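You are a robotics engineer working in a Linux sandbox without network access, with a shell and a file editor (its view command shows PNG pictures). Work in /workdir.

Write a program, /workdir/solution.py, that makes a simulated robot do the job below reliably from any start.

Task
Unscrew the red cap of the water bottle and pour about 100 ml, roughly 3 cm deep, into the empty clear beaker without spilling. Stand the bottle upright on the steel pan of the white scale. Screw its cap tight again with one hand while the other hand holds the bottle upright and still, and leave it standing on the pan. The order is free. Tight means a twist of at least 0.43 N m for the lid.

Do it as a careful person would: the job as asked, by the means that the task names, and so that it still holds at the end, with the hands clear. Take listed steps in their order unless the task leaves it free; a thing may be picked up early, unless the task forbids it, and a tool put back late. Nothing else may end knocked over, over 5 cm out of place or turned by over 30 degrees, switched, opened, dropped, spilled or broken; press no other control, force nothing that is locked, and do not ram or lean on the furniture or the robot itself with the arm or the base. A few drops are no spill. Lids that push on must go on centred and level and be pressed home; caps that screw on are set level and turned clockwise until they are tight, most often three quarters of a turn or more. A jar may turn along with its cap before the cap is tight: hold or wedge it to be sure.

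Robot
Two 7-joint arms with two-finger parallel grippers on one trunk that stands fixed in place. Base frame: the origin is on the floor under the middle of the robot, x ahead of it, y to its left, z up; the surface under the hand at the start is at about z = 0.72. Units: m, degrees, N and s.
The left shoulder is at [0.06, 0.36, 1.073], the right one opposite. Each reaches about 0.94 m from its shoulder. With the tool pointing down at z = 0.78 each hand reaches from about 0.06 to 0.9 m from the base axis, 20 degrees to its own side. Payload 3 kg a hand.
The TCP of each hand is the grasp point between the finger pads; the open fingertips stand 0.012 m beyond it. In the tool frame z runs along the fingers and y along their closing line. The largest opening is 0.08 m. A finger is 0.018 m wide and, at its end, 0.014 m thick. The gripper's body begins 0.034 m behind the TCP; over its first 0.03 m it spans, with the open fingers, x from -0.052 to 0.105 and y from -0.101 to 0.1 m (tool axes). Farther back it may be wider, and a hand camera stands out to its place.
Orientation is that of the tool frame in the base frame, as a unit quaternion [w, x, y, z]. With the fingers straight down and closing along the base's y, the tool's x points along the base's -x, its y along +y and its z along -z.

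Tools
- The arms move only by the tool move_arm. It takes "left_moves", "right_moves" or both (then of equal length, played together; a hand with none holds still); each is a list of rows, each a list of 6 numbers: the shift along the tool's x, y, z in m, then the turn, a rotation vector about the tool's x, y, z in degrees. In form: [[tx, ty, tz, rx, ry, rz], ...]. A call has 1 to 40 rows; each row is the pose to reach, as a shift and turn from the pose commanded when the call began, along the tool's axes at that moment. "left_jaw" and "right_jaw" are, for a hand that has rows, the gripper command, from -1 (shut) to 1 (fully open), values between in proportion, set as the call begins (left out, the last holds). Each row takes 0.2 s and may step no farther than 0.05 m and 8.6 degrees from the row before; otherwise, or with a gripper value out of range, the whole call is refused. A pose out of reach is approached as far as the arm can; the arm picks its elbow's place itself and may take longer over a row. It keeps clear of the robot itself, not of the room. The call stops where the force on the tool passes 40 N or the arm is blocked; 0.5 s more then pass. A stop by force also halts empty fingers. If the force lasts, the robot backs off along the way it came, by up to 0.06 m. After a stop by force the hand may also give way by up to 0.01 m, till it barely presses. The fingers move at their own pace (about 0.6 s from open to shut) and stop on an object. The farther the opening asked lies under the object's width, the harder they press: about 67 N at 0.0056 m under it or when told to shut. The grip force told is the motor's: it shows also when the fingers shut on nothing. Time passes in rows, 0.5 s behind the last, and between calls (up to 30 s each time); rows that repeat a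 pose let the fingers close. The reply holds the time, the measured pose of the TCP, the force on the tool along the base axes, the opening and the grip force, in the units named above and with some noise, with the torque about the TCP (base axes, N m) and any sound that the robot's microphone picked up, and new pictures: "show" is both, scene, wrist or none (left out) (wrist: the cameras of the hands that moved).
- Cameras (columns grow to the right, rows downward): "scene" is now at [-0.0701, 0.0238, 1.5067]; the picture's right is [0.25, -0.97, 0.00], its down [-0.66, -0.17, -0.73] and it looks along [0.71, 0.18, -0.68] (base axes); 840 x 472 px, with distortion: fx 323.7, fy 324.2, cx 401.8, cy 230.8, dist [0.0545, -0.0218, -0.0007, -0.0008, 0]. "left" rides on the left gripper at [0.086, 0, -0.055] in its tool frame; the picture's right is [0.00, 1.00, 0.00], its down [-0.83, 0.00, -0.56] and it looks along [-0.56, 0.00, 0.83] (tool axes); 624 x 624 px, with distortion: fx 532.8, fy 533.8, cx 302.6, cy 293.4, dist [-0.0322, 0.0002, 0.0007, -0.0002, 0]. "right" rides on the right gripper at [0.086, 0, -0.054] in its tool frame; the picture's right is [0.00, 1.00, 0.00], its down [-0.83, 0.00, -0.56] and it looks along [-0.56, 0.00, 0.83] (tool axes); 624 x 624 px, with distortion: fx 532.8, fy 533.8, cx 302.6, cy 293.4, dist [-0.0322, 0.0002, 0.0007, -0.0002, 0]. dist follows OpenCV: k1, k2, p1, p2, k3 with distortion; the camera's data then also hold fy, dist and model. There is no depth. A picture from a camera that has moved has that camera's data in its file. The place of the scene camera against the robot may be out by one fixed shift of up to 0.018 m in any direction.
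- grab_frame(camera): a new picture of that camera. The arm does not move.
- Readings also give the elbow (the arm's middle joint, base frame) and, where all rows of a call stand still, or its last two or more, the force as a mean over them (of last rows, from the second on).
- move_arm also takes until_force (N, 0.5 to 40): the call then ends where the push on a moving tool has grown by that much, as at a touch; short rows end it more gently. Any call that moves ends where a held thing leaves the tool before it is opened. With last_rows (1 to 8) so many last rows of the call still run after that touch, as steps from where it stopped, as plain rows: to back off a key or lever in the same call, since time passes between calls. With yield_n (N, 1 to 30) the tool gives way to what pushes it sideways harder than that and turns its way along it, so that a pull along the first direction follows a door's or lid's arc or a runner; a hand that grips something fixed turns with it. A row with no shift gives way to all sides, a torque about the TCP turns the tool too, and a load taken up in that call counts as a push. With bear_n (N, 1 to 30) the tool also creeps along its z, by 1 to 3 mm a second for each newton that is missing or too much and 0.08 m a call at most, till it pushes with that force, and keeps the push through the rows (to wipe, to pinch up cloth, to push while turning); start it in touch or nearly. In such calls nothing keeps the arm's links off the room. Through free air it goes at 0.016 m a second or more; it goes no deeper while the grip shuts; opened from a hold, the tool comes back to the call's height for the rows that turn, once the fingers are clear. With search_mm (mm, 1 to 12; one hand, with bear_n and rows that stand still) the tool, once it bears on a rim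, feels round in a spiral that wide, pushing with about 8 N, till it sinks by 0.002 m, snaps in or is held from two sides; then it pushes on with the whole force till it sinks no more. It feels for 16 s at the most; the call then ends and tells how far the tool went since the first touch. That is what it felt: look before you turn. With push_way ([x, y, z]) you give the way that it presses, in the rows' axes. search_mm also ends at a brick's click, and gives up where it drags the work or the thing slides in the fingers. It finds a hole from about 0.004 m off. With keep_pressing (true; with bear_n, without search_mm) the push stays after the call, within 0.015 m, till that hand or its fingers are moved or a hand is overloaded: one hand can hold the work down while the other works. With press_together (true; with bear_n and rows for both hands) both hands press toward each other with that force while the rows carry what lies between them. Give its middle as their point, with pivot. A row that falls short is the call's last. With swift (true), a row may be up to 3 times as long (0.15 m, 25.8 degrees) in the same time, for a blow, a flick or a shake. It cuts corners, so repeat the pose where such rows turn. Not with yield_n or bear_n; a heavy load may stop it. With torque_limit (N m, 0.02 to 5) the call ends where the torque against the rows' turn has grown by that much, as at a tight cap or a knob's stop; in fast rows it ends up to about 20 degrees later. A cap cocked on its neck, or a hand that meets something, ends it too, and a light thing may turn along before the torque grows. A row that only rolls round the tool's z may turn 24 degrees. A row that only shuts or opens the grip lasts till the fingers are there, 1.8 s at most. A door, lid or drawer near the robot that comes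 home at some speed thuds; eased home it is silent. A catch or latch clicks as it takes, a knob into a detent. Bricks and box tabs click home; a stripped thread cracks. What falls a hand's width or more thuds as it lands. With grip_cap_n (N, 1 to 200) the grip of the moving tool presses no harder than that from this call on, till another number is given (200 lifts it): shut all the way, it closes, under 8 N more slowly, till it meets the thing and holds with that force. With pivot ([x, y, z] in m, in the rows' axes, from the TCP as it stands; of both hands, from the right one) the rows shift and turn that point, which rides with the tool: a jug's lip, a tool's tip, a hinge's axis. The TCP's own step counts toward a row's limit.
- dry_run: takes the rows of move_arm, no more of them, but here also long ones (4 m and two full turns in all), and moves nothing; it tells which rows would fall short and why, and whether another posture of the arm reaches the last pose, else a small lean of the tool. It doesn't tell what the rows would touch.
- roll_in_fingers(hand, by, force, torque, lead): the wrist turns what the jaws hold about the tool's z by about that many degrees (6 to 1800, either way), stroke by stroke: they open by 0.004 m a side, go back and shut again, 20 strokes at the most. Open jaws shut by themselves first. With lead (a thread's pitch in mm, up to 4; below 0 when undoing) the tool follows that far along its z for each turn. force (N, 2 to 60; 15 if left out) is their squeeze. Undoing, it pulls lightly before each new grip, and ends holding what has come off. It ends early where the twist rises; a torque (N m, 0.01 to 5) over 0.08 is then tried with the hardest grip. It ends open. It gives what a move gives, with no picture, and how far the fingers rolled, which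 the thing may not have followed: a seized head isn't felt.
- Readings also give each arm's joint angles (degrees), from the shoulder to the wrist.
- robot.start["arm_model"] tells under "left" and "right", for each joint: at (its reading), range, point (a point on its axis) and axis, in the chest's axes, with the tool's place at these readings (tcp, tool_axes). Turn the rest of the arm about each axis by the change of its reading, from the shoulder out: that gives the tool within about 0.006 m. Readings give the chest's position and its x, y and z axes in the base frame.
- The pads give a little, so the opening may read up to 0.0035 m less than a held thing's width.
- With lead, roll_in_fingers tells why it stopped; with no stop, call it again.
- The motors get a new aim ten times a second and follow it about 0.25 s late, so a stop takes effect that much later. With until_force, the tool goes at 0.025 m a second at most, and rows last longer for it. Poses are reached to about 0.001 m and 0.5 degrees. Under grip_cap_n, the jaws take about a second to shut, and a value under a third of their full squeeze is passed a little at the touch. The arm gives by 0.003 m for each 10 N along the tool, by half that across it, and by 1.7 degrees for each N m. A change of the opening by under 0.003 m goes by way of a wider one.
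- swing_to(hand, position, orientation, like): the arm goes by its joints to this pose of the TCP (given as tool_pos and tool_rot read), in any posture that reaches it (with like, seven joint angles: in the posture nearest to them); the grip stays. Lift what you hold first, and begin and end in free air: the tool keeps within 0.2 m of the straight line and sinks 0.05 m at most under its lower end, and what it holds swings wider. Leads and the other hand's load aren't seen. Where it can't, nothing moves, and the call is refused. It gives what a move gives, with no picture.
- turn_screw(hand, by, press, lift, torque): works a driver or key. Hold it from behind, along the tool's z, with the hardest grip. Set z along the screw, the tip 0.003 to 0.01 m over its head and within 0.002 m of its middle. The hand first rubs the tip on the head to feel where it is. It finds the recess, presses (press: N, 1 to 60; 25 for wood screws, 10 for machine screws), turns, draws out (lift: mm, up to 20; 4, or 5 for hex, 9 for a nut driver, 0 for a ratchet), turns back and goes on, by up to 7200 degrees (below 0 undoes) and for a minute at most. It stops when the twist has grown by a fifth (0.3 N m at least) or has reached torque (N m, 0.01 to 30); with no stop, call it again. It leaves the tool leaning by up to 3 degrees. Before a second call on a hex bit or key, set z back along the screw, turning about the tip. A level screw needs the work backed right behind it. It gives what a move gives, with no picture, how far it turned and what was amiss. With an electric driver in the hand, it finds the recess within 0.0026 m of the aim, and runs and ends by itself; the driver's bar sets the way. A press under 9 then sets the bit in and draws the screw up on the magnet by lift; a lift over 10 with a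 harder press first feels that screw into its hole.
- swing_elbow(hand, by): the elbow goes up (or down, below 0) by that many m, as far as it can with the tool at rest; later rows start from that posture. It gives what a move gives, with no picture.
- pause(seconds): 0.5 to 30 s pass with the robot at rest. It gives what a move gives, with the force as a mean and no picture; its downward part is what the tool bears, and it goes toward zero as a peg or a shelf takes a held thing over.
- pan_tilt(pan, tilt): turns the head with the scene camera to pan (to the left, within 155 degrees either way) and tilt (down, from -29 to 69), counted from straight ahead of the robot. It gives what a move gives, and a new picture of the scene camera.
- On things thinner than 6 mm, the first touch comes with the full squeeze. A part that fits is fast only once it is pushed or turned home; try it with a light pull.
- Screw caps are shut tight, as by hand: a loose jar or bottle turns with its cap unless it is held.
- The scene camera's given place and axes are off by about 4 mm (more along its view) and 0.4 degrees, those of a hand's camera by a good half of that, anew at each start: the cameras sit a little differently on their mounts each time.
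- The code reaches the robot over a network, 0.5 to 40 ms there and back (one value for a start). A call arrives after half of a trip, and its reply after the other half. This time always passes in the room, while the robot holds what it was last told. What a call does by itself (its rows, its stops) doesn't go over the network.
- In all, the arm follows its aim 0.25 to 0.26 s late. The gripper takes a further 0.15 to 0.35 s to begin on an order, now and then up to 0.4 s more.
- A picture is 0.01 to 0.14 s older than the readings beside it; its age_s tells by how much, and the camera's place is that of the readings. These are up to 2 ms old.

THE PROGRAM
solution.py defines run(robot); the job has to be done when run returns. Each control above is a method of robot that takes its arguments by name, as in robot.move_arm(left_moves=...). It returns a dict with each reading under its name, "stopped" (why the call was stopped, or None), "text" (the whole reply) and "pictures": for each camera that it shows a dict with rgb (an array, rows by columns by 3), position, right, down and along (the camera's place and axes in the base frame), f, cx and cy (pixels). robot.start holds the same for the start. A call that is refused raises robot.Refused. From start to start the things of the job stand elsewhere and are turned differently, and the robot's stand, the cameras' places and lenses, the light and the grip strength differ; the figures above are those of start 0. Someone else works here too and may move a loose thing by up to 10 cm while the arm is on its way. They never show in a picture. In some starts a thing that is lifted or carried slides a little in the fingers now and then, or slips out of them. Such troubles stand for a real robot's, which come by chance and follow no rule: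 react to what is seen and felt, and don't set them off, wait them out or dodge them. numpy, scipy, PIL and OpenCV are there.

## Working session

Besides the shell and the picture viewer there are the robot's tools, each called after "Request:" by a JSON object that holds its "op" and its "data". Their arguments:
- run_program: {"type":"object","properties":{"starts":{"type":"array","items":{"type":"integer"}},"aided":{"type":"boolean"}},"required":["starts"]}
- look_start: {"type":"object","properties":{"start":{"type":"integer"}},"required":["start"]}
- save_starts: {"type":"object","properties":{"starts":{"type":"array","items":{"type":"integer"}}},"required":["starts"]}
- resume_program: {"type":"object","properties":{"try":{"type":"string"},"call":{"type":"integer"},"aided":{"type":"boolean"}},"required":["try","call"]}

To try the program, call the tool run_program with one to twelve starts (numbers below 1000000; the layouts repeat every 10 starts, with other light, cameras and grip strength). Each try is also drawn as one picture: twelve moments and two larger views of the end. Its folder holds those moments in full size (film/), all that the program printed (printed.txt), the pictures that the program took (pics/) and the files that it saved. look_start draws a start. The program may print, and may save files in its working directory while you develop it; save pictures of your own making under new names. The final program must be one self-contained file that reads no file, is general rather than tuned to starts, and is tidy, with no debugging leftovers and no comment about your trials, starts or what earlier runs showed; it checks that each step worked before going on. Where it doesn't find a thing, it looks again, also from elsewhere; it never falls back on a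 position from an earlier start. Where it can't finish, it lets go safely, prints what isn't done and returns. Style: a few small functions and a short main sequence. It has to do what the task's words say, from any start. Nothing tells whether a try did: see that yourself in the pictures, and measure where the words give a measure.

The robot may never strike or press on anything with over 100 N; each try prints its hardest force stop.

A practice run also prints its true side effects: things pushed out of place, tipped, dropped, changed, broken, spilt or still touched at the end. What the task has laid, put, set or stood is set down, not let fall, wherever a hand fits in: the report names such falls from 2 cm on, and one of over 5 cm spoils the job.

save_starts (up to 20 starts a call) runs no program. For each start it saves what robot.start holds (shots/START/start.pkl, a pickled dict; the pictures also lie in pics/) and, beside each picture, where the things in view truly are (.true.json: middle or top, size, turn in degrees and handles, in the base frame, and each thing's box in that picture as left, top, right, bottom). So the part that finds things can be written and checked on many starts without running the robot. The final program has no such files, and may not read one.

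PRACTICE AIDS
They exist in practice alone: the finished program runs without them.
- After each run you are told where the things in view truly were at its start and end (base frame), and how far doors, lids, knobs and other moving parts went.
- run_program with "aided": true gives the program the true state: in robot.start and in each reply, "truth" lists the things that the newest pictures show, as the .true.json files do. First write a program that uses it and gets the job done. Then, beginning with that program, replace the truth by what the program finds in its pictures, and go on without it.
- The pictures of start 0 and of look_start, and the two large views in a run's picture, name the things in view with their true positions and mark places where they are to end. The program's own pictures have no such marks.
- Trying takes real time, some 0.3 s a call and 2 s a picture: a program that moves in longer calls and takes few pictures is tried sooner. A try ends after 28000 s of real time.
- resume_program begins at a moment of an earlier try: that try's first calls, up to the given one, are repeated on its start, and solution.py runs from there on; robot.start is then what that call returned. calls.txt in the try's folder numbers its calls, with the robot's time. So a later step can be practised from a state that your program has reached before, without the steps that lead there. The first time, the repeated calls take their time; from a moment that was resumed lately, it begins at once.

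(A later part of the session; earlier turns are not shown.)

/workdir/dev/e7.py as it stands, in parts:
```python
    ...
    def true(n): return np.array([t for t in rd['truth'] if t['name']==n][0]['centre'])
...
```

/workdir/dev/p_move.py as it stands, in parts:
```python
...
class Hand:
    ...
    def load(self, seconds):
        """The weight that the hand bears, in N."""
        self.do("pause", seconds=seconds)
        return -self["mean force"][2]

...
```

```bash
cd /workdir/dev; cat p_see.py; cat p_plan.py; cat harness.py; cat lg.sh
```

```text
# ---------------------------------------------------------------- seeing

def project(picture, points):
    """Pixels of points in the base frame; far outside the picture for those out of view."""
    local = (points - picture["position"]) @ np.column_stack(
        [picture["right"], picture["down"], picture["along"]])
    x, y = np.moveaxis(local[..., :2] / np.maximum(local[..., 2:], 1e-3), -1, 0)
    k1, k2, p1, p2, k3 = picture["dist"]
    r2 = np.minimum(x * x + y * y, 2.5)
    gain = 1 + r2 * (k1 + r2 * (k2 + r2 * k3))
    u = x * gain + 2 * p1 * x * y + p2 * (r2 + 2 * x * x)
    v = y * gain + 2 * p2 * x * y + p1 * (r2 + 2 * y * y)
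    return np.stack([picture["f"] * u + picture["cx"], picture["fy"] * v + picture["cy"]], -1)


def unproject(picture, pixel, z):
    """The point at height z that a pixel shows."""
    ray = (picture["along"] + picture["right"] * (pixel[0] - picture["cx"]) / picture["f"]
           + picture["down"] * (pixel[1] - picture["cy"]) / picture["fy"])
    return picture["position"] + ray * (z - picture["position"][2]) / min(ray[2], -0.05)


def level_grid(low, high, step, z):
    x, y = np.meshgrid(np.arange(low[0], high[0], step), np.arange(low[1], high[1], step),
                       indexing="ij")
    return np.stack([x, y, np.full_like(x, z)], -1)


def colours_at(picture, points):
    """The picture's colours on a 2-d array of points, and which of the points it covers."""
    u, v = np.moveaxis(project(picture, points).astype(np.float32), -1, 0)
    rows, columns = picture["rgb"].shape[:2]
    colours = cv2.remap(picture["rgb"].astype(np.float32) + 4, u.clip(0, columns - 1),
                        v.clip(0, rows - 1), cv2.INTER_LINEAR, borderMode=cv2.BORDER_REPLICATE)
    return colours, (u > 1) & (u < columns - 2) & (v > 1) & (v < rows - 2)


def blobs(mask, least):
    """Convex outlines of the patches of a mask."""
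    outlines = cv2.findContours(mask.astype(np.uint8), cv2.RETR_EXTERNAL, cv2.CHAIN_APPROX_NONE)[0]
    hulls = [cv2.convexHull(outline) for outline in outlines]
    return [hull[:, 0].astype(float) for hull in hulls if cv2.contourArea(hull) >= least]


def red_mask(picture):
    red, green, blue = np.moveaxis(cv2.GaussianBlur(picture["rgb"], (3, 3), 0).astype(float), -1, 0)
    return (red > 1.55 * np.maximum(green, blue) + 8) & (green < blue + 0.2 * red)


def fit_outline(picture, outline, shape, count):
    """Parameters for which the points shape(parameters) fill an outline, and the misfit in m."""
    ways = circles([(1, 0)])[::2, :2].T
    seen = (outline @ ways).max(0) + 0.5
    scale = np.linalg.norm(shape(np.zeros(count)).mean(0) - picture["position"]) / picture["f"]
    fit = least_squares(lambda p: (project(picture, shape(p / 1000)) @ ways).max(0) - seen,
                        np.zeros(count), loss="soft_l1", diff_step=None, x_scale=1.0)
    return fit.x / 1000, scale * np.sqrt(np.mean(fit.fun ** 2))


def find_caps(picture, floor=BENCH):
    """Feet of the closed, upright bottles that the red patches of a picture could belong to."""
    cap, feet = circles(CAP), []
    for outline in blobs(red_mask(picture), 40):
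        guess = at_height(unproject(picture, outline.mean(0), floor + cap[:, 2].mean()), floor)
        shift, misfit = fit_outline(picture, outline, lambda p: cap + guess + [*p, 0], 2)
        if misfit < 0.0022:
            feet.append(guess + [*shift, 0])
    return feet


def find_ring(picture, ring, ways):
    """The shift along two ways that lays a circle of points on the neck's thin red ring; or None."""
    red, green, blue = np.moveaxis(picture["rgb"].astype(np.float32), -1, 0)
    redness = ((red - np.maximum(green, blue)) / (red + 30)).clip(0, 0.5)
    size = int(0.011 * picture["f"] / np.linalg.norm(ring[0] - picture["position"]))
    thin = cv2.morphologyEx(redness, cv2.MORPH_TOPHAT, np.ones((size, size)))
    thin = cv2.GaussianBlur(thin, (0, 0), size / 16)
    shifts = level_grid((-0.035, -0.035), (0.035, 0.035), 0.001, 0)[..., :2].reshape(-1, 2) @ ways
    pixels = project(picture, ring + shifts[:, None])
    score = ndimage.map_coordinates(thin, [pixels[..., 1], pixels[..., 0]], order=1).mean(1)
    if score.max() < 0.1:
        return None
    return np.average(shifts, axis=0, weights=(score - 0.85 * score.max()).clip(0))


def dark_lines(picture, grid):
    """How much darker than their surroundings thin lines are on a level grid, from 0 to 1."""
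    colours, covered = colours_at(picture, grid)
    size = 2 * round(0.003 / (grid[1, 0, 0] - grid[0, 0, 0])) + 1
    disc = cv2.getStructuringElement(cv2.MORPH_ELLIPSE, (size, size))
    depth = cv2.morphologyEx(np.log(colours.mean(-1)), cv2.MORPH_BLACKHAT, disc)
    return np.minimum(depth / 0.3, 1) * covered


def find_beaker(pictures, low=AREA[0], high=AREA[1], step=0.0015):
    """The beaker's foot, from the thin dark circle of its rim; or None."""
    grid = level_grid(low, high, step, BENCH + RIM_HEIGHT)
    offsets = np.arange(-round(0.05 / step), round(0.05 / step) + 1) * step
    off_rim = abs(np.hypot(*np.meshgrid(offsets, offsets)) - RIM_RADIUS)
    on, beside = np.exp(-(off_rim / 0.0012) ** 2), 1.0 * ((off_rim > 0.004) & (off_rim < 0.011))
    circle = on / on.sum() - 1.5 * beside / beside.sum()
    scores = [cv2.filter2D(dark_lines(p, grid), -1, circle, borderType=0) for p in pictures]
    total = np.linalg.norm([ndimage.maximum_filter(s, 9).clip(0) for s in scores], axis=0)
    if total.max() < 0.3 + 0.05 * len(pictures):
        return None
    best = ndimage.gaussian_filter(total, 2).argmax()
    return at_height(grid.reshape(-1, 3)[best], BENCH)


def find_scale(pictures):
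    """The middle of the pan and the scale's yaw, from its display and orange button; or None."""
    grid = level_grid(*AREA, 0.001, BENCH + PAN_HEIGHT - 0.007)
    for picture in pictures:
        lines = (dark_lines(picture, grid) > 0.6).astype(np.uint8)
        for outline in cv2.findContours(lines.T, cv2.RETR_LIST, cv2.CHAIN_APPROX_SIMPLE)[0]:
            corners = cv2.boxPoints(cv2.minAreaRect(outline)) / 1000
            short, long = sorted(np.diff(corners[:3], axis=0), key=np.linalg.norm)
            if abs(np.linalg.norm(long) - 0.09) > 0.009 or abs(np.linalg.norm(short) - 0.033) > 0.008:
                continue
            display = grid[0, 0] + [*corners.mean(0), 0]
            for yaw in bearing(long), bearing(-long):
                button = display + 0.082 * toward(yaw) + circles([(0.005, 0.006)])
                red, green, blue = np.median(colours_at(picture, button[None])[0][0], axis=0)
                if red > 1.1 * green > 1.5 * blue:
                    return at_height(display - turn(UP, yaw) @ DISPLAY, BENCH + PAN_HEIGHT), yaw
    return None


def bare_bench(picture, grid):
    """Which places of a level grid show the plain grey bench top."""
    colours, covered = colours_at(picture, grid)
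    colours = np.log(cv2.GaussianBlur(colours, (3, 3), 0))
    light = colours.mean(-1)
    tint = colours - light[..., None]
    smooth = covered & (cv2.morphologyEx(light, cv2.MORPH_GRADIENT, np.ones((3, 3))) < 0.09)
    grey = smooth & (abs(tint).max(-1) < 0.15)
    if not grey.any():
        return grey
    usual_light, usual_tint = np.median(light[grey]), np.median(tint[grey], axis=0)
    return grey & (abs(light - usual_light) < 0.4) & (abs(tint - usual_tint).max(-1) < 0.035)



def front_edge(pictures):
    """The x of the long, straight step in brightness where the bench begins."""
    steps = []
    for picture in pictures:
        y = picture["position"][1]
        grid = level_grid((0.28, y - 0.2), (0.5, y + 0.2), 0.004, BENCH)
        light = np.log(colours_at(picture, grid)[0].mean(-1))
        steps.append(abs(np.median(light[3:] - light[:-3], axis=1)))
    step = np.mean(steps, axis=0)
    return grid[2 + step.argmax(), 0, 0] if step.max() > 0.2 else grid[0, 0, 0]


# ---------------------------------------------------------------- planning

class Bench:
    """Where the things of the job stand, and a map of everything else on the bench."""
    STEP = 0.004

    def __init__(self, pictures, bottle, beaker, scale):
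        self.bottle, self.beaker, (self.pan, self.scale_yaw) = bottle, beaker, scale
        grid = level_grid(*AREA, self.STEP, BENCH)
        bare = np.any([bare_bench(picture, grid) for picture in pictures], axis=0)
        patches = ndimage.label(ndimage.binary_opening(bare, iterations=2))[0]
        bare = patches == np.bincount(patches[patches > 0]).argmax()
        self.front = front_edge(pictures[:2])
        free = (bare | (grid[..., 0] < self.front + 0.02) | (apart(grid, bottle) < 0.075)
                | (apart(grid, beaker) < 0.06) | (self.from_scale(grid) < 0.03))
        clutter = ndimage.binary_opening(~free, iterations=3)
        self.from_clutter = self.STEP * ndimage.distance_transform_edt(~clutter)

    def from_scale(self, points):
        local = (points - self.pan) @ turn(UP, self.scale_yaw)
        return np.linalg.norm((abs(local[..., :2] - [0, -0.03]) - [0.085, 0.11]).clip(0), axis=-1)

    def gap(self, poses, balls):
        """The least distance from balls (x, y, z, radius in the tool frame) to any thing."""
        points = np.array([position + balls[:, :3] @ rotation.T for position, rotation in poses])
        cells = np.moveaxis((points[..., :2] - AREA[0]) / self.STEP, -1, 0)
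        things = [(ndimage.map_coordinates(self.from_clutter, cells, order=0, mode="nearest"),
                   CLUTTER_HEIGHT), (self.from_scale(points), PAN_HEIGHT),
                  ((apart(points, self.beaker) - 0.038).clip(0), RIM_HEIGHT)]
        return min((np.hypot(level, (points[..., 2] - BENCH - top).clip(0)) - balls[:, 3]).min()
                   for level, top in things)

    def lift_needed(self, start, end, balls):
        """The lowest lift above the bench with which the way between two poses is clear."""
        way = [start] + between(start, end)
        return next((lift for lift in LIFTS[:-1]
                     if self.gap([(p + lift * UP, r) for p, r in way], balls) > 0.02), LIFTS[-1])


def side_grip(foot, heading):
    return foot + GRIP_HEIGHT * UP - GRIP_SHORT * toward(heading), from_the_side(heading)


def top_grip(foot, heading):
    return foot + CAP_GRIP_HEIGHT * UP, from_above(heading)


def stance(position, heading):
    """How far the left hand is from its shoulder, and how far it points off the arm's line."""
    arm = position - SHOULDER["left"]
    return np.linalg.norm(arm[:2]), heading - bearing(arm)


class Pour:
    """A way to tip the bottle over the beaker, to the left of the hand's heading."""

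    def __init__(self, beaker, heading, drop, lift):
        self.beaker, self.heading, self.drop, self.lift = beaker, heading, drop, lift
        self.lip = np.array([MOUTH_HEIGHT - GRIP_HEIGHT, -MOUTH_RADIUS, GRIP_SHORT])

    def pose(self, tilt):
        upright, forward = from_the_side(self.heading), toward(self.heading + 90)
        aim = self.beaker + (RIM_HEIGHT + self.drop) * UP + 0.003 * forward
        near = aim - upright @ turn(UP, -max(tilt, 85)) @ self.lip
        away = at_height(near - 0.045 * forward, BENCH + GRIP_HEIGHT + self.lift)
        return near + (away - near) * np.clip((70 - tilt) / 40, 0, 1), upright @ turn(UP, -tilt)

    def poses(self, first, last):
        return [self.pose(tilt) for tilt in np.linspace(first, last, 2 + int(abs(last - first) / 5))]

    def cost(self, bench):
        reach, angle = stance(self.pose(92)[0], self.heading)
        easy = np.interp(reach, [0.27, 0.35, 0.45, 0.5, 0.6, 0.8], [-75, -58, -42, -34, -28, -22])
        gap = min(bench.gap(self.poses(0, 70), LADEN),
                  bench.gap(self.poses(70, 97), LADEN[:-2]))
        return abs(angle - easy) / 10 + 60 * self.drop + 8 * self.lift + 400 * max(0, 0.018 - gap)


def pours(bench):
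    """Ways to pour, the best first."""
    ways = [Pour(bench.beaker, heading, drop, lift) for heading in range(-130, 21, 5)
            for drop in (0.025, 0.04, 0.055) for lift in LIFTS[1:]]
    return sorted(ways, key=lambda pour: pour.cost(bench))


def spot_cost(bench, foot, heading, pour):
    """How awkward it is to open the bottle at this spot; infinite where the hands do not fit."""
    if not 0.36 < apart(foot, SHOULDER["right"]) < 0.77 or foot[0] < bench.front + 0.055:
        return np.inf
    grip = side_grip(foot, heading)
    reach, angle = stance(grip[0], heading)
    wrist = apart(grip[0] - (RUN_UP + 0.21) * toward(heading), SHOULDER["left"])
    if reach > 0.72 or wrist < 0.29 or not -85 < angle < -28:
        return np.inf
    run_up = [(grip[0] - back * toward(heading), grip[1]) for back in (0, RUN_UP / 2, RUN_UP)]
    gap = min(bench.gap(run_up, HAND), bench.gap([grip], BODY))
    if gap < 0.015:
        return np.inf
    position, rotation = pour.pose(0)
    lift = bench.lift_needed(grip, (at_height(position, grip[0][2]), rotation), LADEN)
    tight = np.array([0.045 - gap, 0.34 - wrist, bench.front + 0.1 - foot[0],
                      apart(foot, SHOULDER["right"]) - 0.7]).clip(0) @ [10, 3, 3, 3]
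    return (tight + 2 * lift + apart(grip[0], position)
            + (abs(heading - pour.heading) + abs(angle + 50)) / 400)


def work_spot(bench):
    """Where the bottle is to stand while both hands work on it, and the left hand's heading."""
    pour, choices = pours(bench)[0], []
    for foot in [bench.bottle, *level_grid(*AREA, 0.02, BENCH).reshape(-1, 3)]:
        cost, heading = min((spot_cost(bench, foot, h, pour), h) for h in range(-120, -19, 10))
        if cost < np.inf and foot is not bench.bottle:
            lift = bench.lift_needed(side_grip(bench.bottle, 0), side_grip(foot, 0), BODY)
            cost += 0.25 + 0.3 * apart(foot, bench.bottle) + 2 * lift
        choices.append((cost, foot, heading))
    cost, foot, heading = min(choices, key=lambda choice: choice[0])
    if cost == np.inf:
        raise Trouble("there is no room on the bench for both hands")
    return foot, heading


# ================================================================ development harness
import functools, traceback
np.set_printoptions(precision=4, suppress=True, linewidth=200)
_log = open("log.txt", "w")
def _p(*a): print(*a, file=_log, flush=True)
def _f(x):
    if isinstance(x, np.ndarray): return str(x.round(4)) if x.size < 5 else "arr"
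    if isinstance(x, (tuple, list)): return "(" + ",".join(map(_f, x[:3])) + ")"
    if isinstance(x, Pour): return f"Pour(h={x.heading},drop={x.drop},lift={x.lift})"
    if isinstance(x, Hand): return x.side
    if isinstance(x, (float, np.floating)): return f"{x:.4g}"
    if isinstance(x, (int, str, type(None))): return str(x)
    return "."
def _wrap(name, enter):
    fn = globals()[name]
    @functools.wraps(fn)
    def w(*a, **k):
        if enter: _p(">>", name, *[_f(x) for x in a if _f(x) != "."])
        r = fn(*a, **k)
        if r is not None or not enter: _p("<<", name, _f(r))
        return r
    globals()[name] = w
import types, re
_first = survey.__code__.co_firstlineno
for _n, _v in list(globals().items()):
    if isinstance(_v, types.FunctionType) and not _n.startswith("_") and _n not in ("run", "view_of") and _v.__code__.co_filename == _f.__code__.co_filename:
        if _v.__code__.co_firstlineno >= _first: _wrap(_n, not _n.startswith(("find", "closed_", "open_", "beaker_near")))
_wrap("work_spot", False)
class _Proxy:
    def __init__(s, robot):
        s.r, s.start, s.Refused, s.n, s.seen, s.side = robot, robot.start, robot.Refused, 0, {}, "left"
    def __getattr__(s, name):
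        def call(**k):
            r = getattr(s.r, name)(**k); s.n += 1
            side = k.get("hand") or ("left" if "left_moves" in k else "right" if "right_moves" in k else None)
            s.side = side = side or s.side
            opts = {a: (len(b) if a.endswith("moves") else b) for a, b in k.items() if a not in ("hand", "position", "orientation", "like")}
            opts = " ".join(f"{a.replace('_moves','').replace('left','L').replace('right','R')}={_f(b)}" for a, b in opts.items())
            if name == "dry_run": _p(f"{s.n} dry_run", {a: b for a, b in r.items() if a != "pictures"}); return r
            line = f"{s.n} t{r.get('clock',0):.0f} {name[:5]} {opts}"
            if name != "grab_frame":
                F = r.get(side + "_mean force", r[side + "_wrist_force"])
                line += f" {side[0]}{r[side+'_tool_pos']} F{F} w{r[side+'_gripper_width']}"
                if name != "pause": line += f" q{[round(q) for q in r[side+'_joint angles']]}"
                if name == "roll_in_fingers" or "torque_limit" in k: line += f" T{r[side+'_torque']}"
            extra = [l for l in r.get("text","").split("\n") if l and not l.startswith(("left_", "right_", "chest", "head pan", "clock", "picture", "truth")) and "joints allow" not in l]
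            if name != "grab_frame" and extra: line += " !! " + " | ".join(extra)[:330]
            _p(line.replace(", ", ","))
            for th in r.get("truth") or []:
                key = th["name"]
                if key in ("lid", "deionised water bottle", "lab beaker", "top of the scale pan", "board rack"):
                    c = np.array(th.get("centre", th.get("top")))
                    if key not in s.seen or np.linalg.norm(c - s.seen[key]) > 0.0015:
                        s.seen[key] = c
                        _p("      TRUE", key[-10:], c, {a: b for a, b in th.items() if a not in ("name", "centre", "top", "size", "box")})
            return r
        return call
_run = run
def run(robot):
    try: _run(_Proxy(robot))
    except Exception: _p(traceback.format_exc()); raise
#!/bin/sh
# lg.sh dir from to : compact log
sed -n "${2:-1},${3:-9999}p" /workdir/runs/$1/log.txt | grep -v "grab_" | sed -e 's/grip_cap_n/cap/; s/ ((0.0165.*//; s/, .foot_top_z.*//; s/the force on the tool changed by as much as was asked.*/TOUCH/' | cut -c1-${4:-200}
```

```bash
cd /workdir; ls runs | tail -20; cat solution.py | wc -l; d=$(ls runs | grep '^024' | tail -1); dev/lg.sh $d 1 400 170
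```

```text
013_start16
013_start17
013_start18
013_start19
014_start0
014_start1
015_start0
016_start0
017_start0
018_start0
019_start1
020_start1
021_start1
022_start1
023_start1
024_start20
024_start22
024_start28
024_start29
025_start22
786
>> survey left right
1 t4 move_ L=14 l[0.3101,0.2608,1.2197] F[-0.11,0.16,0.86] w0.0798 q[8,-53,8,140,6,92,14]
      TRUE ter bottle [0.715 0.212 0.841] {'yaw': -115.0, 'tilt': 0
      TRUE lab beaker [0.413 0.118 0.767] {'yaw': -10.0, 'tilt': 0
      TRUE  scale pan [ 0.527 -0.192  0.76 ] {'yaw': -68.0}
3 t6 move_ R=11 r[0.309,-0.1606,1.2195] F[-0.29,0.15,0.28] w0.0801 q[25,-44,9,135,6,88,32]
5 t10 move_ L=17 l[0.6596,0.4191,1.2206] F[0.29,0.5,0.22] w0.0798 q[14,8,-21,86,3,86,-98]
      TRUE lid [0.715 0.212 0.955] {'yaw': -115.0, 'tilt': 0
7 t14 move_ R=17 r[0.6602,-0.2797,1.2208] F[-0.14,-0.22,-0.06] w0.0801 q[24,9,-19,86,3,86,-84]
<< survey .
>> take_hold left right
>> park right
9 t33 move_ R=19 r[0.3801,-0.4,1.1197] F[0.4,-0.05,-0.53] w0.0801 q[10,-45,-14,150,-10,74,3]
<< work_spot ([0.41 0.24 0.72],-80)
>> carry left [0.41 0.24 0.72]
>> measure_neck left [0.7112 0.2091 0.72  ]
10 t40 move_ L=17 l[0.7118,0.2092,1.0079] F[-0.05,-0.21,-0.3] w0.0798 q[24,25,-13,94,6,62,-83]
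      TRUE board rack [0.688 0.04  0.745] {'yaw': -90.0, 'tilt': 0
<< closed_bottle [0.7132 0.2119 0.72  ]
12 t44 move_ L=17 l[0.7115,0.2099,1.0093] F[0.07,-0.05,0.22] w0.0798 q[35,26,-26,94,13,62,2]
<< closed_bottle [0.7131 0.21   0.72  ]
<< measure_neck [0.7141 0.2109 0.72  ]
>> grip_cap left [0.7141 0.2109 0.72  ]
14 t46 move_ L=9 l[0.7137,0.2111,0.9831] F[-0.11,0.01,-0.45] w0.0798 q[28,27,-18,95,10,59,-41]
15 t48 move_ L=7 until_force=5 l[0.7144,0.2103,0.9547] F[-0.1,-0.6,0.0] w0.0798 q[28,29,-18,97,10,55,-41]
16 t49 move_ L=3 l[0.7145,0.2112,0.9535] F[0.23,-0.06,-0.06] w0.0798 q[28,29,-17,97,10,56,-42]
17 t55 move_ L=9 cap=22 L_jaw=-1 l[0.7142,0.2114,0.9535] F[0.29,0.06,0.15] w0.0344 q[28,29,-17,97,10,56,-42]
      TRUE lid [0.714 0.211 0.956] {'yaw': -115.0, 'tilt': 0
18 t56 move_ L=4 l[0.7137,0.21,0.974] F[-0.36,-0.04,-2.95] w0.0344 q[28,28,-17,96,10,58,-41]
      TRUE ter bottle [0.714 0.21  0.862] {'yaw': -115.0, 'tilt': 0
      TRUE lid [0.714 0.21  0.976] {'yaw': -115.0, 'tilt': 0
19 t61 move_ L=18 l[0.4102,0.2404,0.9732] F[-0.29,0.1,-3.12] w0.0344 q[34,-24,-16,158,-9,45,-28]
      TRUE ter bottle [0.412 0.241 0.861] {'yaw': -121.0, 'tilt': 1
      TRUE lid [0.41  0.24  0.975] {'yaw': -121.0, 'tilt': 1
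>> set_down left 0.954
20 t63 move_ L=12 until_force=3 l[0.4103,0.2408,0.9537] F[0.5,-0.5,-3.5] w0.0344 q[34,-21,-17,159,-9,41,-28] !! stopped in row 9 (left hand): TOUCH
      TRUE ter bottle [0.412 0.242 0.842] {'yaw': -121.0, 'tilt': 1
      TRUE lid [0.41  0.241 0.956] {'yaw': -121.0, 'tilt': 1
21 t65 move_ L=4 cap=200 L_jaw=0.75 l[0.4103,0.2407,0.9537] F[0.02,-0.13,-0.48] w0.0703 q[34,-21,-17,159,-9,41,-28]
      TRUE ter bottle [0.413 0.243 0.841] {'yaw': -121.0, 'tilt': 0
      TRUE lid [0.413 0.243 0.955] {'yaw': -121.0, 'tilt': 0
22 t66 move_ L=4 l[0.4101,0.2408,1.0091] F[-0.11,0.02,0.27] w0.0703 q[34,-28,-15,156,-9,52,-28]
<< work_spot ([0.41 0.24 0.72],-80)
23 t71 move_ L=6 l[0.4097,0.2407,1.1198] F[-0.25,-0.17,0.19] w0.0703 q[33,-35,-12,144,-8,70,-28]
24 t74 swing  l[0.3963,0.3181,1.1197] F[-0.4,-0.4,-0.3] w0.0703 q[-44,-23,11,157,76,109,42]
25 t75 move_ L=4 cap=200 L_jaw=1 l[0.3963,0.318,1.1198] F[-0.08,-0.26,0.21] w0.0804 q[-43,-23,11,157,76,109,42]
26 t78 move_ L=14 l[0.3969,0.318,0.8308] F[0.01,0.03,-0.22] w0.0804 q[-41,32,12,146,68,85,5]
>> measure_neck right [0.41 0.24 0.72]
27 t83 move_ R=22 r[0.4119,0.2392,1.0643] F[0.5,-0.2,1.3] w0.0801 q[43,28,21,82,-10,72,16]
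28 t85 move_ R=4 r[0.4089,0.2405,1.0095] F[0.17,-0.07,-0.21] w0.0801 q[43,30,21,87,-11,64,16]
<< closed_bottle [0.4117 0.2402 0.72  ]
30 t89 move_ R=17 r[0.4104,0.2404,1.0086] F[-0.02,0.08,0.15] w0.0801 q[34,33,32,86,-19,66,-69]
<< closed_bottle [0.4152 0.2421 0.72  ]
<< measure_neck [0.4125 0.2429 0.72  ]
32 t90 move_ L=3 l[0.3988,0.3209,0.8291] F[0.05,-0.03,-0.29] w0.0804 q[-42,33,12,145,68,85,5]
33 t91 move_ L=3 l[0.3987,0.3209,0.8301] F[-0.18,-0.06,0.17] w0.0804 q[-42,32,12,146,68,85,5]
>> grip_body left [0.4125 0.2429 0.72  ] -80
34 t95 move_ L=17 until_force=3 l[0.4119,0.2465,0.831] F[-0.6,-0.5,0.2] w0.0804 q[-36,33,18,148,79,80,3]
35 t96 move_ L=3 l[0.4116,0.2463,0.8292] F[-0.21,0.07,-0.02] w0.0804 q[-36,33,18,147,79,81,2]
36 t97 move_ L=3 l[0.4115,0.2472,0.8301] F[-0.25,0.16,0.09] w0.0804 q[-36,33,18,148,79,80,3]
37 t101 move_ L=9 cap=35 L_jaw=-1 l[0.4119,0.2472,0.8302] F[0.36,-0.16,0.15] w0.0698 q[-36,33,18,148,79,80,3]
<< take_hold -80
>> unscrew right
>> measure_neck right [0.4125 0.2429 0.72  ]
38 t104 move_ R=17 r[0.4123,0.2423,1.0092] F[0.24,0.09,-0.05] w0.0801 q[46,31,18,86,-10,65,15]
<< closed_bottle [0.412  0.2404 0.72  ]
40 t108 move_ R=17 r[0.4128,0.2434,1.0093] F[-0.06,-0.26,-0.15] w0.0801 q[35,34,32,85,-19,66,-69]
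<< closed_bottle [0.4143 0.2422 0.72  ]
<< measure_neck [0.4122 0.2424 0.72  ]
>> grip_cap right [0.4122 0.2424 0.72  ]
42 t111 move_ R=9 r[0.4118,0.2425,0.9839] F[0.03,0.13,-0.07] w0.0801 q[40,33,25,87,-15,63,-27]
43 t113 move_ R=7 until_force=5 r[0.4124,0.2421,0.9539] F[-0.9,-0.4,-0.2] w0.0801 q[40,35,24,89,-16,59,-26]
44 t118 move_ R=9 cap=22 R_jaw=-1 r[0.4126,0.2418,0.954] F[0.46,0.1,0.04] w0.0342 q[40,35,24,89,-16,59,-26]
45 t142 roll_ by=-900 force=40 torque=2 lead=-3 r[0.4124,0.2425,0.9628] F[-0.1,0.0,-0.2] w0.034 q[20,45,53,87,-38,67,-195] T[-0.02,0.0,0.0] !! fingers rolled: -360.0 | st
      TRUE lid [0.412 0.243 0.964] {'yaw': -122.0, 'tilt': 0
46 t143 move_ R=4 r[0.4119,0.2417,1.0094] F[-0.09,0.05,0.1] w0.0344 q[20,42,55,85,-36,71,-196]
      TRUE lid [0.412 0.242 1.01 ] {'yaw': -122.0, 'tilt': 0
47 t146 move_ R=12 r[0.4114,0.243,1.0084] F[0.5,0.4,-0.3] w0.0344 q[36,33,30,86,-18,66,-55]
>> bring_over left right
>> search right [0.414 0.117 0.814] 0.42
48 t150 move_ R=15 r[0.3913,-0.0713,1.0848] F[-0.07,-0.74,-0.28] w0.0344 q[18,-24,20,141,16,57,-55]
      TRUE lid [ 0.391 -0.071  1.086] {'yaw': 47.0, 'tilt': 8
<< beaker_near [0.415 0.115 0.72 ]
<< search [0.415 0.115 0.72 ]
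>> shift left ([0.2513 0.1788 0.87  ],arr)
50 t155 move_ L=17 l[0.2519,0.1783,0.8701] F[-0.23,-0.03,-3.17] w0.0679 q[-29,21,23,162,63,82,3]
      TRUE ter bottle [0.25  0.174 0.881] {'yaw': -151.0, 'tilt': 0
<< beaker_near [0.415 0.115 0.72 ]
<< bring_over Pour(h=-110,drop=0.025,lift=0.04)
>> pour_by_weight left right Pour(h=-110,drop=0.025,lift=0.04)
52 t170 pause seconds=14 l[0.2519,0.1783,0.87] F[-0.04,-0.07,-3.24] w0.0679
53 t175 move_ L=21 l[0.2936,0.1638,0.8405] F[0.19,-0.01,-3.22] w0.0679 q[-21,30,19,153,66,81,88]
      TRUE ter bottle [0.296 0.158 0.841] {'yaw': -115.0, 'tilt': 84
<< find_lip [ 0.1243 -0.013   0.007 ]
55 t177 move_ L=7 l[0.3027,0.1631,0.846] F[0.06,-0.02,-3.41] w0.0663 q[-20,29,19,152,66,82,92]
      TRUE ter bottle [0.304 0.158 0.846] {'yaw': -113.0, 'tilt': 87
56 t180 pause seconds=2.5 l[0.3027,0.1631,0.846] F[-0.09,-0.03,-3.34] w0.0663
57 t185 pause seconds=4 l[0.3027,0.1631,0.846] F[-0.02,-0.03,-3.17] w0.0663
<< find_lip [ 0.1236 -0.013   0.0076]
59 t187 move_ L=6 l[0.3041,0.1632,0.8496] F[0.04,-0.11,-3.26] w0.0663 q[-20,28,19,152,66,83,94]
      TRUE ter bottle [0.305 0.158 0.85 ] {'yaw': -112.0, 'tilt': 89
60 t190 pause seconds=2.5 l[0.304,0.1631,0.8496] F[0.05,0.05,-3.19] w0.0663
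61 t194 pause seconds=4 l[0.304,0.1632,0.8496] F[0.05,0.1,-3.12] w0.0663
<< find_lip [ 0.1234 -0.013   0.0073]
63 t196 move_ L=7 l[0.3046,0.1632,0.8549] F[-0.08,-0.09,-2.89] w0.0663 q[-20,27,19,152,66,83,97]
      TRUE ter bottle [0.306 0.158 0.855] {'yaw': -109.0, 'tilt': 91
64 t199 pause seconds=2.5 l[0.3046,0.1632,0.8549] F[-0.17,0.03,-2.93] w0.0662
65 t204 pause seconds=4 l[0.3046,0.1632,0.8549] F[-0.14,0.04,-2.58] w0.0662
<< find_lip [ 0.1232 -0.013   0.0072]
67 t205 move_ L=4 l[0.3055,0.1629,0.857] F[-0.3,0.09,-2.38] w0.0662 q[-20,26,19,152,66,84,97]
      TRUE ter bottle [0.306 0.157 0.857] {'yaw': -109.0, 'tilt': 91
68 t208 pause seconds=2.5 l[0.3054,0.1629,0.857] F[0.08,-0.03,-2.26] w0.0662
69 t219 pause seconds=10 l[0.3054,0.1629,0.857] F[0.0,0.08,-2.48] w0.0662
<< find_lip [ 0.1231 -0.013   0.007 ]
71 t220 move_ L=4 l[0.3054,0.1619,0.8581] F[0.0,0.08,-2.29] w0.0662 q[-20,26,19,152,66,84,98]
72 t223 pause seconds=2.5 l[0.3054,0.1619,0.8581] F[0.08,0.14,-2.21] w0.0662
73 t234 pause seconds=10 l[0.3054,0.1619,0.8582] F[-0.04,-0.02,-1.96] w0.0662
74 t239 move_ L=22 l[0.2615,0.1783,0.8706] F[-0.25,0.13,-1.78] w0.0663 q[-28,21,23,160,64,82,4]
      TRUE ter bottle [0.26  0.174 0.867] {'yaw': -155.0, 'tilt': 1
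<< pour_by_weight 130.6
>> stand_back left -80
>> shift left ([0.4116 0.2464 0.86  ],arr)
75 t242 move_ L=16 l[0.4117,0.2459,0.86] F[0.41,0.35,-2.06] w0.0663 q[-36,27,19,150,80,83,6]
      TRUE ter bottle [0.413 0.241 0.853] {'yaw': -125.0, 'tilt': 0
>> set_down left 0.83
76 t244 move_ L=16 until_force=3 l[0.4117,0.2459,0.8495] F[-0.2,0.2,-1.5] w0.0663 q[-36,29,18,149,79,82,4] !! stopped in row 6 (left hand): TOUCH
      TRUE ter bottle [0.413 0.241 0.842] {'yaw': -125.0, 'tilt': 0
77 t246 move_ L=4 cap=200 L_jaw=1 l[0.4122,0.2459,0.8491] F[0.01,0.24,-0.37] w0.0799 q[-36,29,18,149,79,82,4]
      TRUE ter bottle [0.415 0.242 0.841] {'yaw': -125.0, 'tilt': 0
>> screw_on left right -80
>> measure_neck right [0.4122 0.2424 0.72  ]
78 t249 move_ R=15 r[0.4122,0.243,1.0097] F[0.0,0.12,-0.22] w0.0344 q[35,33,31,85,-18,66,20]
      TRUE lid [0.412 0.243 1.01 ] {'yaw': 14.0, 'tilt': 0
<< open_bottle [0.4126 0.2379 0.72  ]
80 t253 move_ R=17 r[0.4123,0.2421,1.0085] F[-0.32,-0.13,0.0] w0.0344 q[25,39,47,85,-29,69,-64]
<< open_bottle [0.4174 0.2397 0.72  ]
<< measure_neck [0.4141 0.2412 0.72  ]
>> grip_body left [0.4141 0.2412 0.72  ] -80
82 t255 move_ L=5 until_force=3 l[0.4125,0.2452,0.8295] F[-0.5,-0.2,-0.4] w0.0799 q[-36,33,18,148,79,81,2]
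      TRUE lid [0.413 0.242 1.009] {'yaw': 103.0, 'tilt': 0
83 t256 move_ L=3 l[0.4135,0.2454,0.8298] F[-0.17,-0.1,0.02] w0.0799 q[-36,33,18,147,79,81,2]
84 t260 move_ L=9 cap=35 L_jaw=-1 l[0.4134,0.2452,0.83] F[0.0,-0.01,0.24] w0.0668 q[-36,33,18,148,79,81,3]
      TRUE ter bottle [0.414 0.241 0.842] {'yaw': -125.0, 'tilt': 0
>> measure_neck right [0.4141 0.2412 0.72  ]
85 t264 move_ R=17 r[0.4153,0.2411,1.009] F[-0.03,-0.04,-0.26] w0.0344 q[35,33,31,85,-18,66,20]
      TRUE lid [0.415 0.241 1.01 ] {'yaw': 14.0, 'tilt': 0
<< open_bottle [0.4126 0.2376 0.72  ]
87 t268 move_ R=17 r[0.4133,0.241,1.0086] F[0.0,-0.37,-0.44] w0.0344 q[25,38,46,85,-29,69,-64]
<< open_bottle [0.4161 0.2394 0.72  ]
<< measure_neck [0.4135 0.2403 0.72  ]
89 t271 move_ R=9 r[0.4134,0.2406,0.9809] F[0.02,-0.24,-0.32] w0.0344 q[30,37,38,88,-24,64,-22]
      TRUE lid [0.413 0.24  0.982] {'yaw': 59.0, 'tilt': 0
90 t272 move_ R=3 r[0.4137,0.2404,0.9794] F[0.31,0.1,0.13] w0.0344 q[30,37,38,88,-24,64,-22]
      TRUE lid [0.414 0.24  0.98 ] {'yaw': 58.0, 'tilt': 0
91 t274 move_ R=11 until_force=4 r[0.4136,0.2401,0.9577] F[-0.1,2.0,1.2] w0.0344 q[30,38,37,89,-25,61,-21] !! stopped in row 9 (right hand): TOUCH
      TRUE lid [0.413 0.24  0.959] {'yaw': 58.0, 'tilt': 0
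92 t303 roll_ by=900 force=40 torque=0.65 lead=3 r[0.4134,0.2405,0.9553] F[0.15,-0.01,-0.2] w0.0523 q[38,35,27,89,-17,60,9] T[0.01,0.01,0.01] !! fingers rolled: 261.0 | s
      TRUE lid [0.414 0.24  0.956] {'yaw': 154.0, 'tilt': 0
93 t304 move_ R=4 cap=200 R_jaw=0.5 r[0.4133,0.2405,0.9553] F[0.02,0.05,-0.13] w0.0599 q[38,35,27,89,-17,60,9]
94 t306 move_ R=4 r[0.4125,0.2407,1.0082] F[-0.19,-0.01,0.07] w0.0599 q[38,32,28,86,-16,65,8]
95 t307 move_ R=5 r[0.4132,0.2406,1.009] F[0.1,0.8,0.1] w0.0599 q[32,34,36,86,-21,67,-43]
>> stand_on_pan left right -80
96 t309 move_ L=4 cap=200 L_jaw=1 l[0.4128,0.2449,0.8301] F[0.0,0.06,0.06] w0.0799 q[-36,33,18,147,79,81,3]
97 t311 move_ L=7 l[0.3999,0.3176,0.8308] F[-0.09,-0.09,-0.05] w0.0799 q[-40,32,11,145,68,86,5]
>> search right [ 0.5308 -0.1964  0.76  ] 0.45
98 t316 move_ R=23 r[0.3945,-0.3548,1.0519] F[-0.08,-0.24,0.15] w0.0599 q[-7,-42,5,160,12,56,-58]
<< search ([ 0.5259 -0.1972  0.76  ],-67.38)
>> carry right [ 0.5259 -0.1972  0.76  ]
>> measure_neck right [0.4135 0.2403 0.72  ]
100 t328 move_ R=23 r[0.4123,0.2397,1.0085] F[-0.06,-0.15,0.1] w0.0599 q[27,37,43,86,-26,68,24]
<< closed_bottle [0.4128 0.2388 0.72  ]
102 t332 move_ R=17 r[0.4136,0.2404,1.0084] F[-0.02,0.04,0.09] w0.0599 q[18,44,57,84,-37,72,-60]
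<< closed_bottle [0.4152 0.2406 0.72  ]
<< measure_neck [0.4132 0.2409 0.72  ]
>> grip_cap right [0.4132 0.2409 0.72  ]
104 t335 move_ R=9 r[0.4137,0.2414,0.9846] F[0.0,0.03,-0.03] w0.0599 q[22,42,49,86,-33,68,-17]
105 t337 move_ R=8 until_force=5 r[0.4128,0.2407,0.9531] F[-0.2,0.1,-0.8] w0.0599 q[23,43,48,88,-34,64,-16]
106 t338 move_ R=3 r[0.4125,0.2407,0.9544] F[-0.11,0.24,0.12] w0.0599 q[23,43,48,88,-34,64,-16]
107 t339 move_ R=3 r[0.4133,0.2418,0.9543] F[0.06,0.33,0.38] w0.0599 q[23,43,48,88,-34,64,-16]
108 t340 move_ R=3 r[0.4134,0.2408,0.9544] F[-0.38,-0.1,0.02] w0.0599 q[23,43,48,88,-34,64,-17]
109 t344 move_ R=9 cap=22 R_jaw=-1 r[0.4135,0.2408,0.9543] F[0.0,0.03,0.08] w0.0344 q[23,43,48,88,-34,64,-17]
110 t347 move_ R=11 r[0.413,0.2402,1.0791] F[0.45,-0.01,-1.98] w0.0344 q[22,37,52,78,-29,78,-20]
      TRUE ter bottle [0.413 0.241 0.966] {'yaw': -125.0, 'tilt': 0
      TRUE lid [0.413 0.241 1.081] {'yaw': 154.0, 'tilt': 0
111 t352 move_ R=22 r[0.5196,-0.1785,1.0794] F[0.0,0.1,-1.5] w0.0344 q[-24,-13,43,128,10,62,-42]
      TRUE ter bottle [ 0.52  -0.178  0.967] {'yaw': -164.0, 'tilt': 0
      TRUE lid [ 0.52  -0.178  1.081] {'yaw': 115.0, 'tilt': 0
112 t353 move_ R=3 r[0.5262,-0.1966,1.0782] F[0.15,-0.24,-2.17] w0.0344 q[-25,-13,42,128,10,62,-42]
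      TRUE ter bottle [ 0.527 -0.197  0.965] {'yaw': -166.0, 'tilt': 0
      TRUE lid [ 0.526 -0.196  1.079] {'yaw': 114.0, 'tilt': 0
>> set_down right 0.994
113 t360 move_ R=34 until_force=3 r[0.5264,-0.1962,0.9938] F[1.3,-0.3,0.0] w0.0344 q[-25,-5,44,135,4,49,-38] !! stopped in row 31 (right hand): TOUCH
      TRUE ter bottle [ 0.526 -0.196  0.881] {'yaw': -166.0, 'tilt': 0
      TRUE lid [ 0.526 -0.196  0.995] {'yaw': 114.0, 'tilt': 0
114 t362 move_ R=4 cap=200 R_jaw=0.75 r[0.5264,-0.1963,0.9937] F[-0.1,-0.03,-0.03] w0.0705 q[-25,-5,44,135,4,49,-38]
115 t363 move_ R=4 r[0.5257,-0.1967,1.0482] F[-0.45,-0.3,0.54] w0.0705 q[-24,-10,42,131,8,57,-41]
>> measure_neck right [ 0.5259 -0.1972  0.76  ]
116 t366 move_ R=11 r[0.5265,-0.1967,1.0494] F[-0.23,0.23,-0.14] w0.0705 q[-27,-11,45,131,9,57,3]
<< closed_bottle [ 0.5241 -0.1986  0.76  ]
118 t370 move_ R=17 r[0.5257,-0.198,1.0497] F[-0.02,0.18,0.02] w0.0705 q[-19,-10,37,131,7,58,-85]
<< closed_bottle [ 0.5274 -0.1984  0.76  ]
<< measure_neck [ 0.5256 -0.1969  0.76  ]
120 t372 move_ R=5 r[0.5262,-0.1983,1.12] F[-0.1,-0.11,0.27] w0.0705 q[-18,-14,35,124,8,68,-87]
121 t374 move_ L=11 l[0.399,0.3171,1.1202] F[-0.18,-0.04,0.78] w0.0799 q[-43,-23,10,157,76,109,42]
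```

```bash
cd /workdir; cat dev/t3.py; cat dev/kin.py; ls data; grep -h dry_run runs/*/log.txt runs/*/printed.txt 2>/dev/null | cut -c1-700 | head -5; python3 - <<'E'
import json,glob
for s in range(10):
    f=glob.glob(f'/workdir/shots/{s}/pics/*scene*.true.json')
    if not f: print(s,'none'); continue
    t=json.load(open(f[0]))
    th=t if isinstance(t,list) else t.get('things',t)
    print(s,[(x['name'][-10:],[round(v,2) for v in x.get('centre',x.get('top'))][:2]) for x in th])
print(json.dumps(th)[:2500])
E
```

```text
exec(open('p_head.py').read()+open('p_see.py').read()+open('p_plan.py').read())
import pickle,json,time,sys
np.set_printoptions(precision=3,suppress=True)
from kin import layouts,Arm
st=pickle.load(open('../shots/0/start.pkl','rb')); arm=Arm(st,'left')
L=layouts(); ims=[]
for s in range(10):
    pics,_=pickle.load(open(f'../data/four{s}.pkl','rb')); pics=pics[:4]; B,K,P=L[s%10]
    t=time.time()
    bench=Bench(pics,at_height(B,BENCH),find_beaker(pics),find_scale(pics[::-1]))
    t1=time.time()
    try: W,h=work_spot(bench)
    except Trouble: W,h=bench.bottle,0; print('NO ROOM')
    t2=time.time(); pour=pours(bench)[0]
    g=side_grip(W,h); p,r=pour.pose(0)
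    lift=bench.lift_needed(g,(at_height(p,g[0][2]),r),np.vstack([HAND,BODY]))
    print(s,'front',round(bench.front,3),'W',W[:2],h,'moved',apart(W,B).round(2),bench.lift_needed(side_grip(bench.bottle, 0), side_grip(W, 0), BODY),'stance',np.round(stance(g[0],h),2),'pour',pour.heading,pour.drop,pour.lift,round(pour.cost(bench),2),np.round(stance(pour.pose(92)[0],pour.heading),2),'lift',lift,'pan',bench.lift_needed(side_grip(W,0),side_grip(at_height(P,BENCH),0),BODY),'t',round(t1-t,1),round(t2-t1,1))
    q=np.array([-30,30,30,138,106,67,2.]); ms=[]
    top=(at_height(g[0]-RUN_UP*toward(h),1.12),g[1]); low=(g[0]-RUN_UP*toward(h),g[1])
    q,e=arm.ik(*top,q,it=200,center=20)
    for name,way in (('top',[top]),('down',between(top,low)+between(low,g)),('over',between(g,pour.pose(0))),('pour',pour.poses(0,97))):
        m=99;E=0
        for pose in way:
            q,e=arm.ik(*pose,q,it=10,center=20); m=min(m,arm.margin(q)); E=max(E,e)
        ms.append(f'{name} {m:.0f} {E*1000:.0f} {q.round().astype(int)}')
    if len(sys.argv)>1: print('    ',*ms)
    grid=level_grid(*AREA,bench.STEP,BENCH)
    a,ca=colours_at(pics[0],grid); b,cb=colours_at(pics[1],grid)
    im=np.where((ca&((grid[...,1]>0.05)|~cb))[...,None],a,b*cb[...,None])
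    im=np.ascontiguousarray((im*(1-(bench.from_clutter==0)[...,None]*np.array([0,.5,.5]))).clip(0,255).astype(np.uint8))
    def draw(pose,balls,c):
        for x in balls:
            w=pose[0]+pose[1]@x[:3]; ij=(w[:2]-AREA[0])/bench.STEP
            cv2.circle(im,(int(ij[1]),int(ij[0])),int(x[3]/bench.STEP),c,1)
    draw(g,np.vstack([HAND,BODY]),(0,0,255)); draw(pour.pose(90),np.vstack([HAND,BODY]),(0,160,0))
    cv2.line(im,(0,int((bench.front-AREA[0][0])/bench.STEP)),(400,int((bench.front-AREA[0][0])/bench.STEP)),(255,255,0),1)
    ims.append(im[::-1,::-1])
ims+=[ims[0]*0]*2
cv2.imwrite('/tmp/m.png',cv2.resize(np.vstack([np.hstack(ims[i:i+4]) for i in (0,4,8)])[:,:,::-1],None,fx=1.3,fy=1.3))
import numpy as np, pickle, json
from scipy.spatial.transform import Rotation as Rot
def rot(axis,deg):
    return Rot.from_rotvec(np.radians(deg)*np.asarray(axis,float)).as_matrix()
class Arm:
    def __init__(s,start,side):
        m=start['arm_model'][side]
        s.at=np.array(m['at']); s.lo,s.hi=np.array(m['range']).T
        c=np.array(start['chest position'])
        s.pt=np.array(m['point'])+c; s.ax=np.array(m['axis']); s.ax/=np.linalg.norm(s.ax,axis=1)[:,None]
        s.tcp=np.array(m['tcp'])+c; s.R=np.array(m['tool_axes']).T
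    def fk(s,q):
        R=np.eye(3); t=np.zeros(3); P=[];A=[]
        Rs=Rot.from_rotvec(s.ax*np.radians(q-s.at)[:,None]).as_matrix()
        for i in range(7):
            P.append(R@s.pt[i]+t); A.append(R@s.ax[i])
            t=t+R@(s.pt[i]-Rs[i]@s.pt[i]); R=R@Rs[i]
        return R@s.tcp+t,R@s.R,np.array(P),np.array(A)
    def ik(s,p,R,q,it=60,center=0.0):
        q=np.array(q,float)
        for k in range(it):
            tp,tR,P,A=s.fk(q)
            e=np.r_[p-tp,0.3*Rot.from_matrix(R@tR.T).as_rotvec()]
            J=np.vstack([np.cross(A,tp-P).T,0.3*A.T])
            if np.linalg.norm(e)<2e-4 and (center==0 or k>it//2): break
            Ji=J.T@np.linalg.inv(J@J.T+1e-4*np.eye(6))
            dq=Ji@e
            if center and k<it*0.5:
                g=1/np.maximum(q-s.lo,3)**2-1/np.maximum(s.hi-q,3)**2
                dq+=(np.eye(7)-Ji@J)@np.clip(center*g,-.1,.1)
            dq=np.degrees(dq); dq*=min(1,20/np.abs(dq).max())
            q=np.clip(q+dq,s.lo+1,s.hi-1)
        return q,np.linalg.norm(e)
    def margin(s,q): return np.minimum(q-s.lo,s.hi-q).min()
def side(h,up=1):
    z=np.array([np.cos(np.radians(h)),np.sin(np.radians(h)),0]); x=np.array([0,0,up*1.])
    return np.c_[x,np.cross(z,x),z]
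def layouts():
    L=[]
    for s in range(10):
        t={th['name']:th for th in json.load(open(f'/workdir/shots/{s}/pics/000_scene.true.json'))['things']}
        L.append((np.array(t['deionised water bottle']['centre']),np.array(t['lab beaker']['centre']),np.array(t['top of the scale pan']['top'])))
    return L
four0.pkl
four1.pkl
four2.pkl
four3.pkl
four4.pkl
four5.pkl
four6.pkl
four7.pkl
four8.pkl
four9.pkl
survey0.pkl
survey1.pkl
survey10.pkl
survey11.pkl
survey2.pkl
survey3.pkl
survey4.pkl
survey5.pkl
survey6.pkl
survey7.pkl
survey8.pkl
survey9.pkl
0 [('ter bottle', [0.55, 0.21]), ('lab beaker', [0.54, 0.01]), (' scale pan', [0.49, -0.2]), ('lid', [0.55, 0.21]), ('are button', [0.59, -0.13]), ('scale pan', [0.49, -0.2]), ('ting scale', [0.52, -0.19]), ('relay', [0.69, 0.43])]
1 [('ter bottle', [0.45, 0.11]), ('lab beaker', [0.63, 0.02]), (' scale pan', [0.54, -0.26]), ('lid', [0.45, 0.11]), ('scale pan', [0.54, -0.26]), ('are button', [0.48, -0.15]), ('ting scale', [0.54, -0.23])]
2 [('ter bottle', [0.57, 0.37]), ('lab beaker', [0.79, 0.15]), (' scale pan', [0.69, -0.01]), ('lid', [0.57, 0.37]), ('are button', [0.59, -0.08]), ('scale pan', [0.69, -0.01]), ('ting scale', [0.66, -0.01])]
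3 [('ter bottle', [0.52, 0.34]), ('lab beaker', [0.56, 0.15]), (' scale pan', [0.7, -0.06]), ('lid', [0.52, 0.34]), ('scale pan', [0.7, -0.06])]
4 [('ter bottle', [0.48, 0.15]), ('lab beaker', [0.45, -0.05]), (' scale pan', [0.6, -0.2]), ('lid', [0.48, 0.15]), ('scale pan', [0.6, -0.2]), ('ting scale', [0.63, -0.2]), ('are button', [0.71, -0.15]), ('relay', [0.64, 0.43]), ('stock bin', [0.67, 0.46]), ('relay', [0.72, 0.43]), ('relay', [0.64, 0.48])]
5 [('ter bottle', [0.48, -0.03]), ('lab beaker', [0.66, 0.09]), (' scale pan', [0.6, -0.22]), ('lid', [0.48, -0.03]), ('scale pan', [0.6, -0.22]), ('are button', [0.66, -0.33]), ('ting scale', [0.6, -0.25]), ('relay', [0.71, -0.46])]
6 [('ter bottle', [0.39, 0.25]), ('lab beaker', [0.58, -0.04]), (' scale pan', [0.55, -0.27]), ('lid', [0.39, 0.25]), ('cuit board', [0.67, -0.06]), ('cuit board', [0.71, -0.06]), ('cuit board', [0.75, -0.06]), ('scale pan', [0.55, -0.27]), ('board rack', [0.72, -0.06]), ('stock bin', [0.71, 0.35]), ('relay', [0.69, 0.33]), ('ting scale', [0.52, -0.27]), ('relay', [0.69, 0.38]), ('relay', [0.76, -0.27]), ('are button', [0.44, -0.32])]
7 [('ter bottle', [0.55, 0.3]), ('lab beaker', [0.54, -0.0]), (' scale pan', [0.69, -0.29]), ('lid', [0.55, 0.3]), ('are button', [0.62, -0.19])]
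8 [('ter bottle', [0.57, 0.21]), ('lab beaker', [0.84, 0.06]), (' scale pan', [0.78, -0.19]), ('lid', [0.57, 0.21]), ('are button', [0.66, -0.2]), ('scale pan', [0.78, -0.19]), ('ting scale', [0.76, -0.18])]
9 [('ter bottle', [0.71, 0.21]), ('lab beaker', [0.41, 0.12]), (' scale pan', [0.53, -0.19]), ('lid', [0.71, 0.21]), ('scale pan', [0.53, -0.19]), ('cuit board', [0.64, 0.04]), ('ting scale', [0.5, -0.2]), ('stock bin', [0.67, 0.46]), ('cuit board', [0.68, 0.04]), ('relay', [0.64, 0.43]), ('are button', [0.45, -0.28]), ('cuit board', [0.72, 0.04])]
[{"name": "deionised water bottle", "centre": [0.715, 0.212, 0.841], "size": [0.076, 0.076, 0.243], "yaw": -115.0, "tilt": 0, "foot_top_z": [0.72, 0.963], "box": [292, 166, 329, 233]}, {"name": "lab beaker", "centre": [0.413, 0.118, 0.767], "size": [0.075, 0.071, 0.095], "yaw": -10.0, "tilt": 0, "foot_top_z": [0.72, 0.815], "box": [324, 275, 358, 320]}, {"name": "top of the scale pan", "top": [0.527, -0.192, 0.76], "size": [0.164, 0.154], "yaw": -68.0}, {"name": "lid", "centre": [0.715, 0.212, 0.955], "size": [0.035, 0.035, 0.022], "yaw": -115.0, "tilt": 0, "foot_top_z": [0.944, 0.966], "box": [293, 156, 308, 170]}, {"name": "scale pan", "centre": [0.527, -0.192, 0.757], "moves": "slides", "axis": [0.0, 0.0, -1.0], "now": 0.0002, "shut_open": [0.0, 0.004], "box": [417, 227, 502, 291]}, {"name": "circuit board", "centre": [0.643, 0.04, 0.784], "size": [0.158, 0.118, 0.02], "yaw": -90.0, "tilt": 91, "foot_top_z": [0.725, 0.843], "box": [341, 206, 398, 238]}, {"name": "counting scale", "centre": [0.499, -0.203, 0.738], "size": [0.17, 0.22, 0.037], "yaw": -68.0, "tilt": 0, "foot_top_z": [0.72, 0.757], "box": [418, 251, 513, 315]}, {"name": "stock bin", "centre": [0.665, 0.455, 0.782], "size": [0.15, 0.235, 0.125], "yaw": -90.0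, "tilt": 0, "foot_top_z": [0.72, 0.845], "handles": [[0.551, 0.455, 0.785]], "box": [170, 183, 263, 275]}, {"name": "circuit board", "centre": [0.683, 0.04, 0.784], "size": [0.158, 0.118, 0.02], "yaw": -90.0, "tilt": 91, "foot_top_z": [0.725, 0.843], "box": [341, 196, 398, 209]}, {"name": "relay", "centre": [0.64, 0.429, 0.739], "size": [0.032, 0.05, 0.03], "yaw": -92.0, "tilt": 0, "foot_top_z": [0.724, 0.754], "box": [227, 234, 235, 254]}, {"name": "scale tare button", "centre": [0.445, -0.282, 0.759], "handles": [[0.445, -0.282, 0.763]], "moves": "slides", "axis": [0.0, 0.0, -1.0], "now": -0.0, "shut_open": [0.0, 0.004], "box": [494, 275, 503, 283]}, {"name": "circuit board", "centre": [0.723, 0.04, 0.784], "size": [0.158, 0.118, 0.02], "yaw": -90.0, "tilt": 91, "foot_top_z": [0.725, 0.843], "box": [342, 188, 397, 199]}]
```

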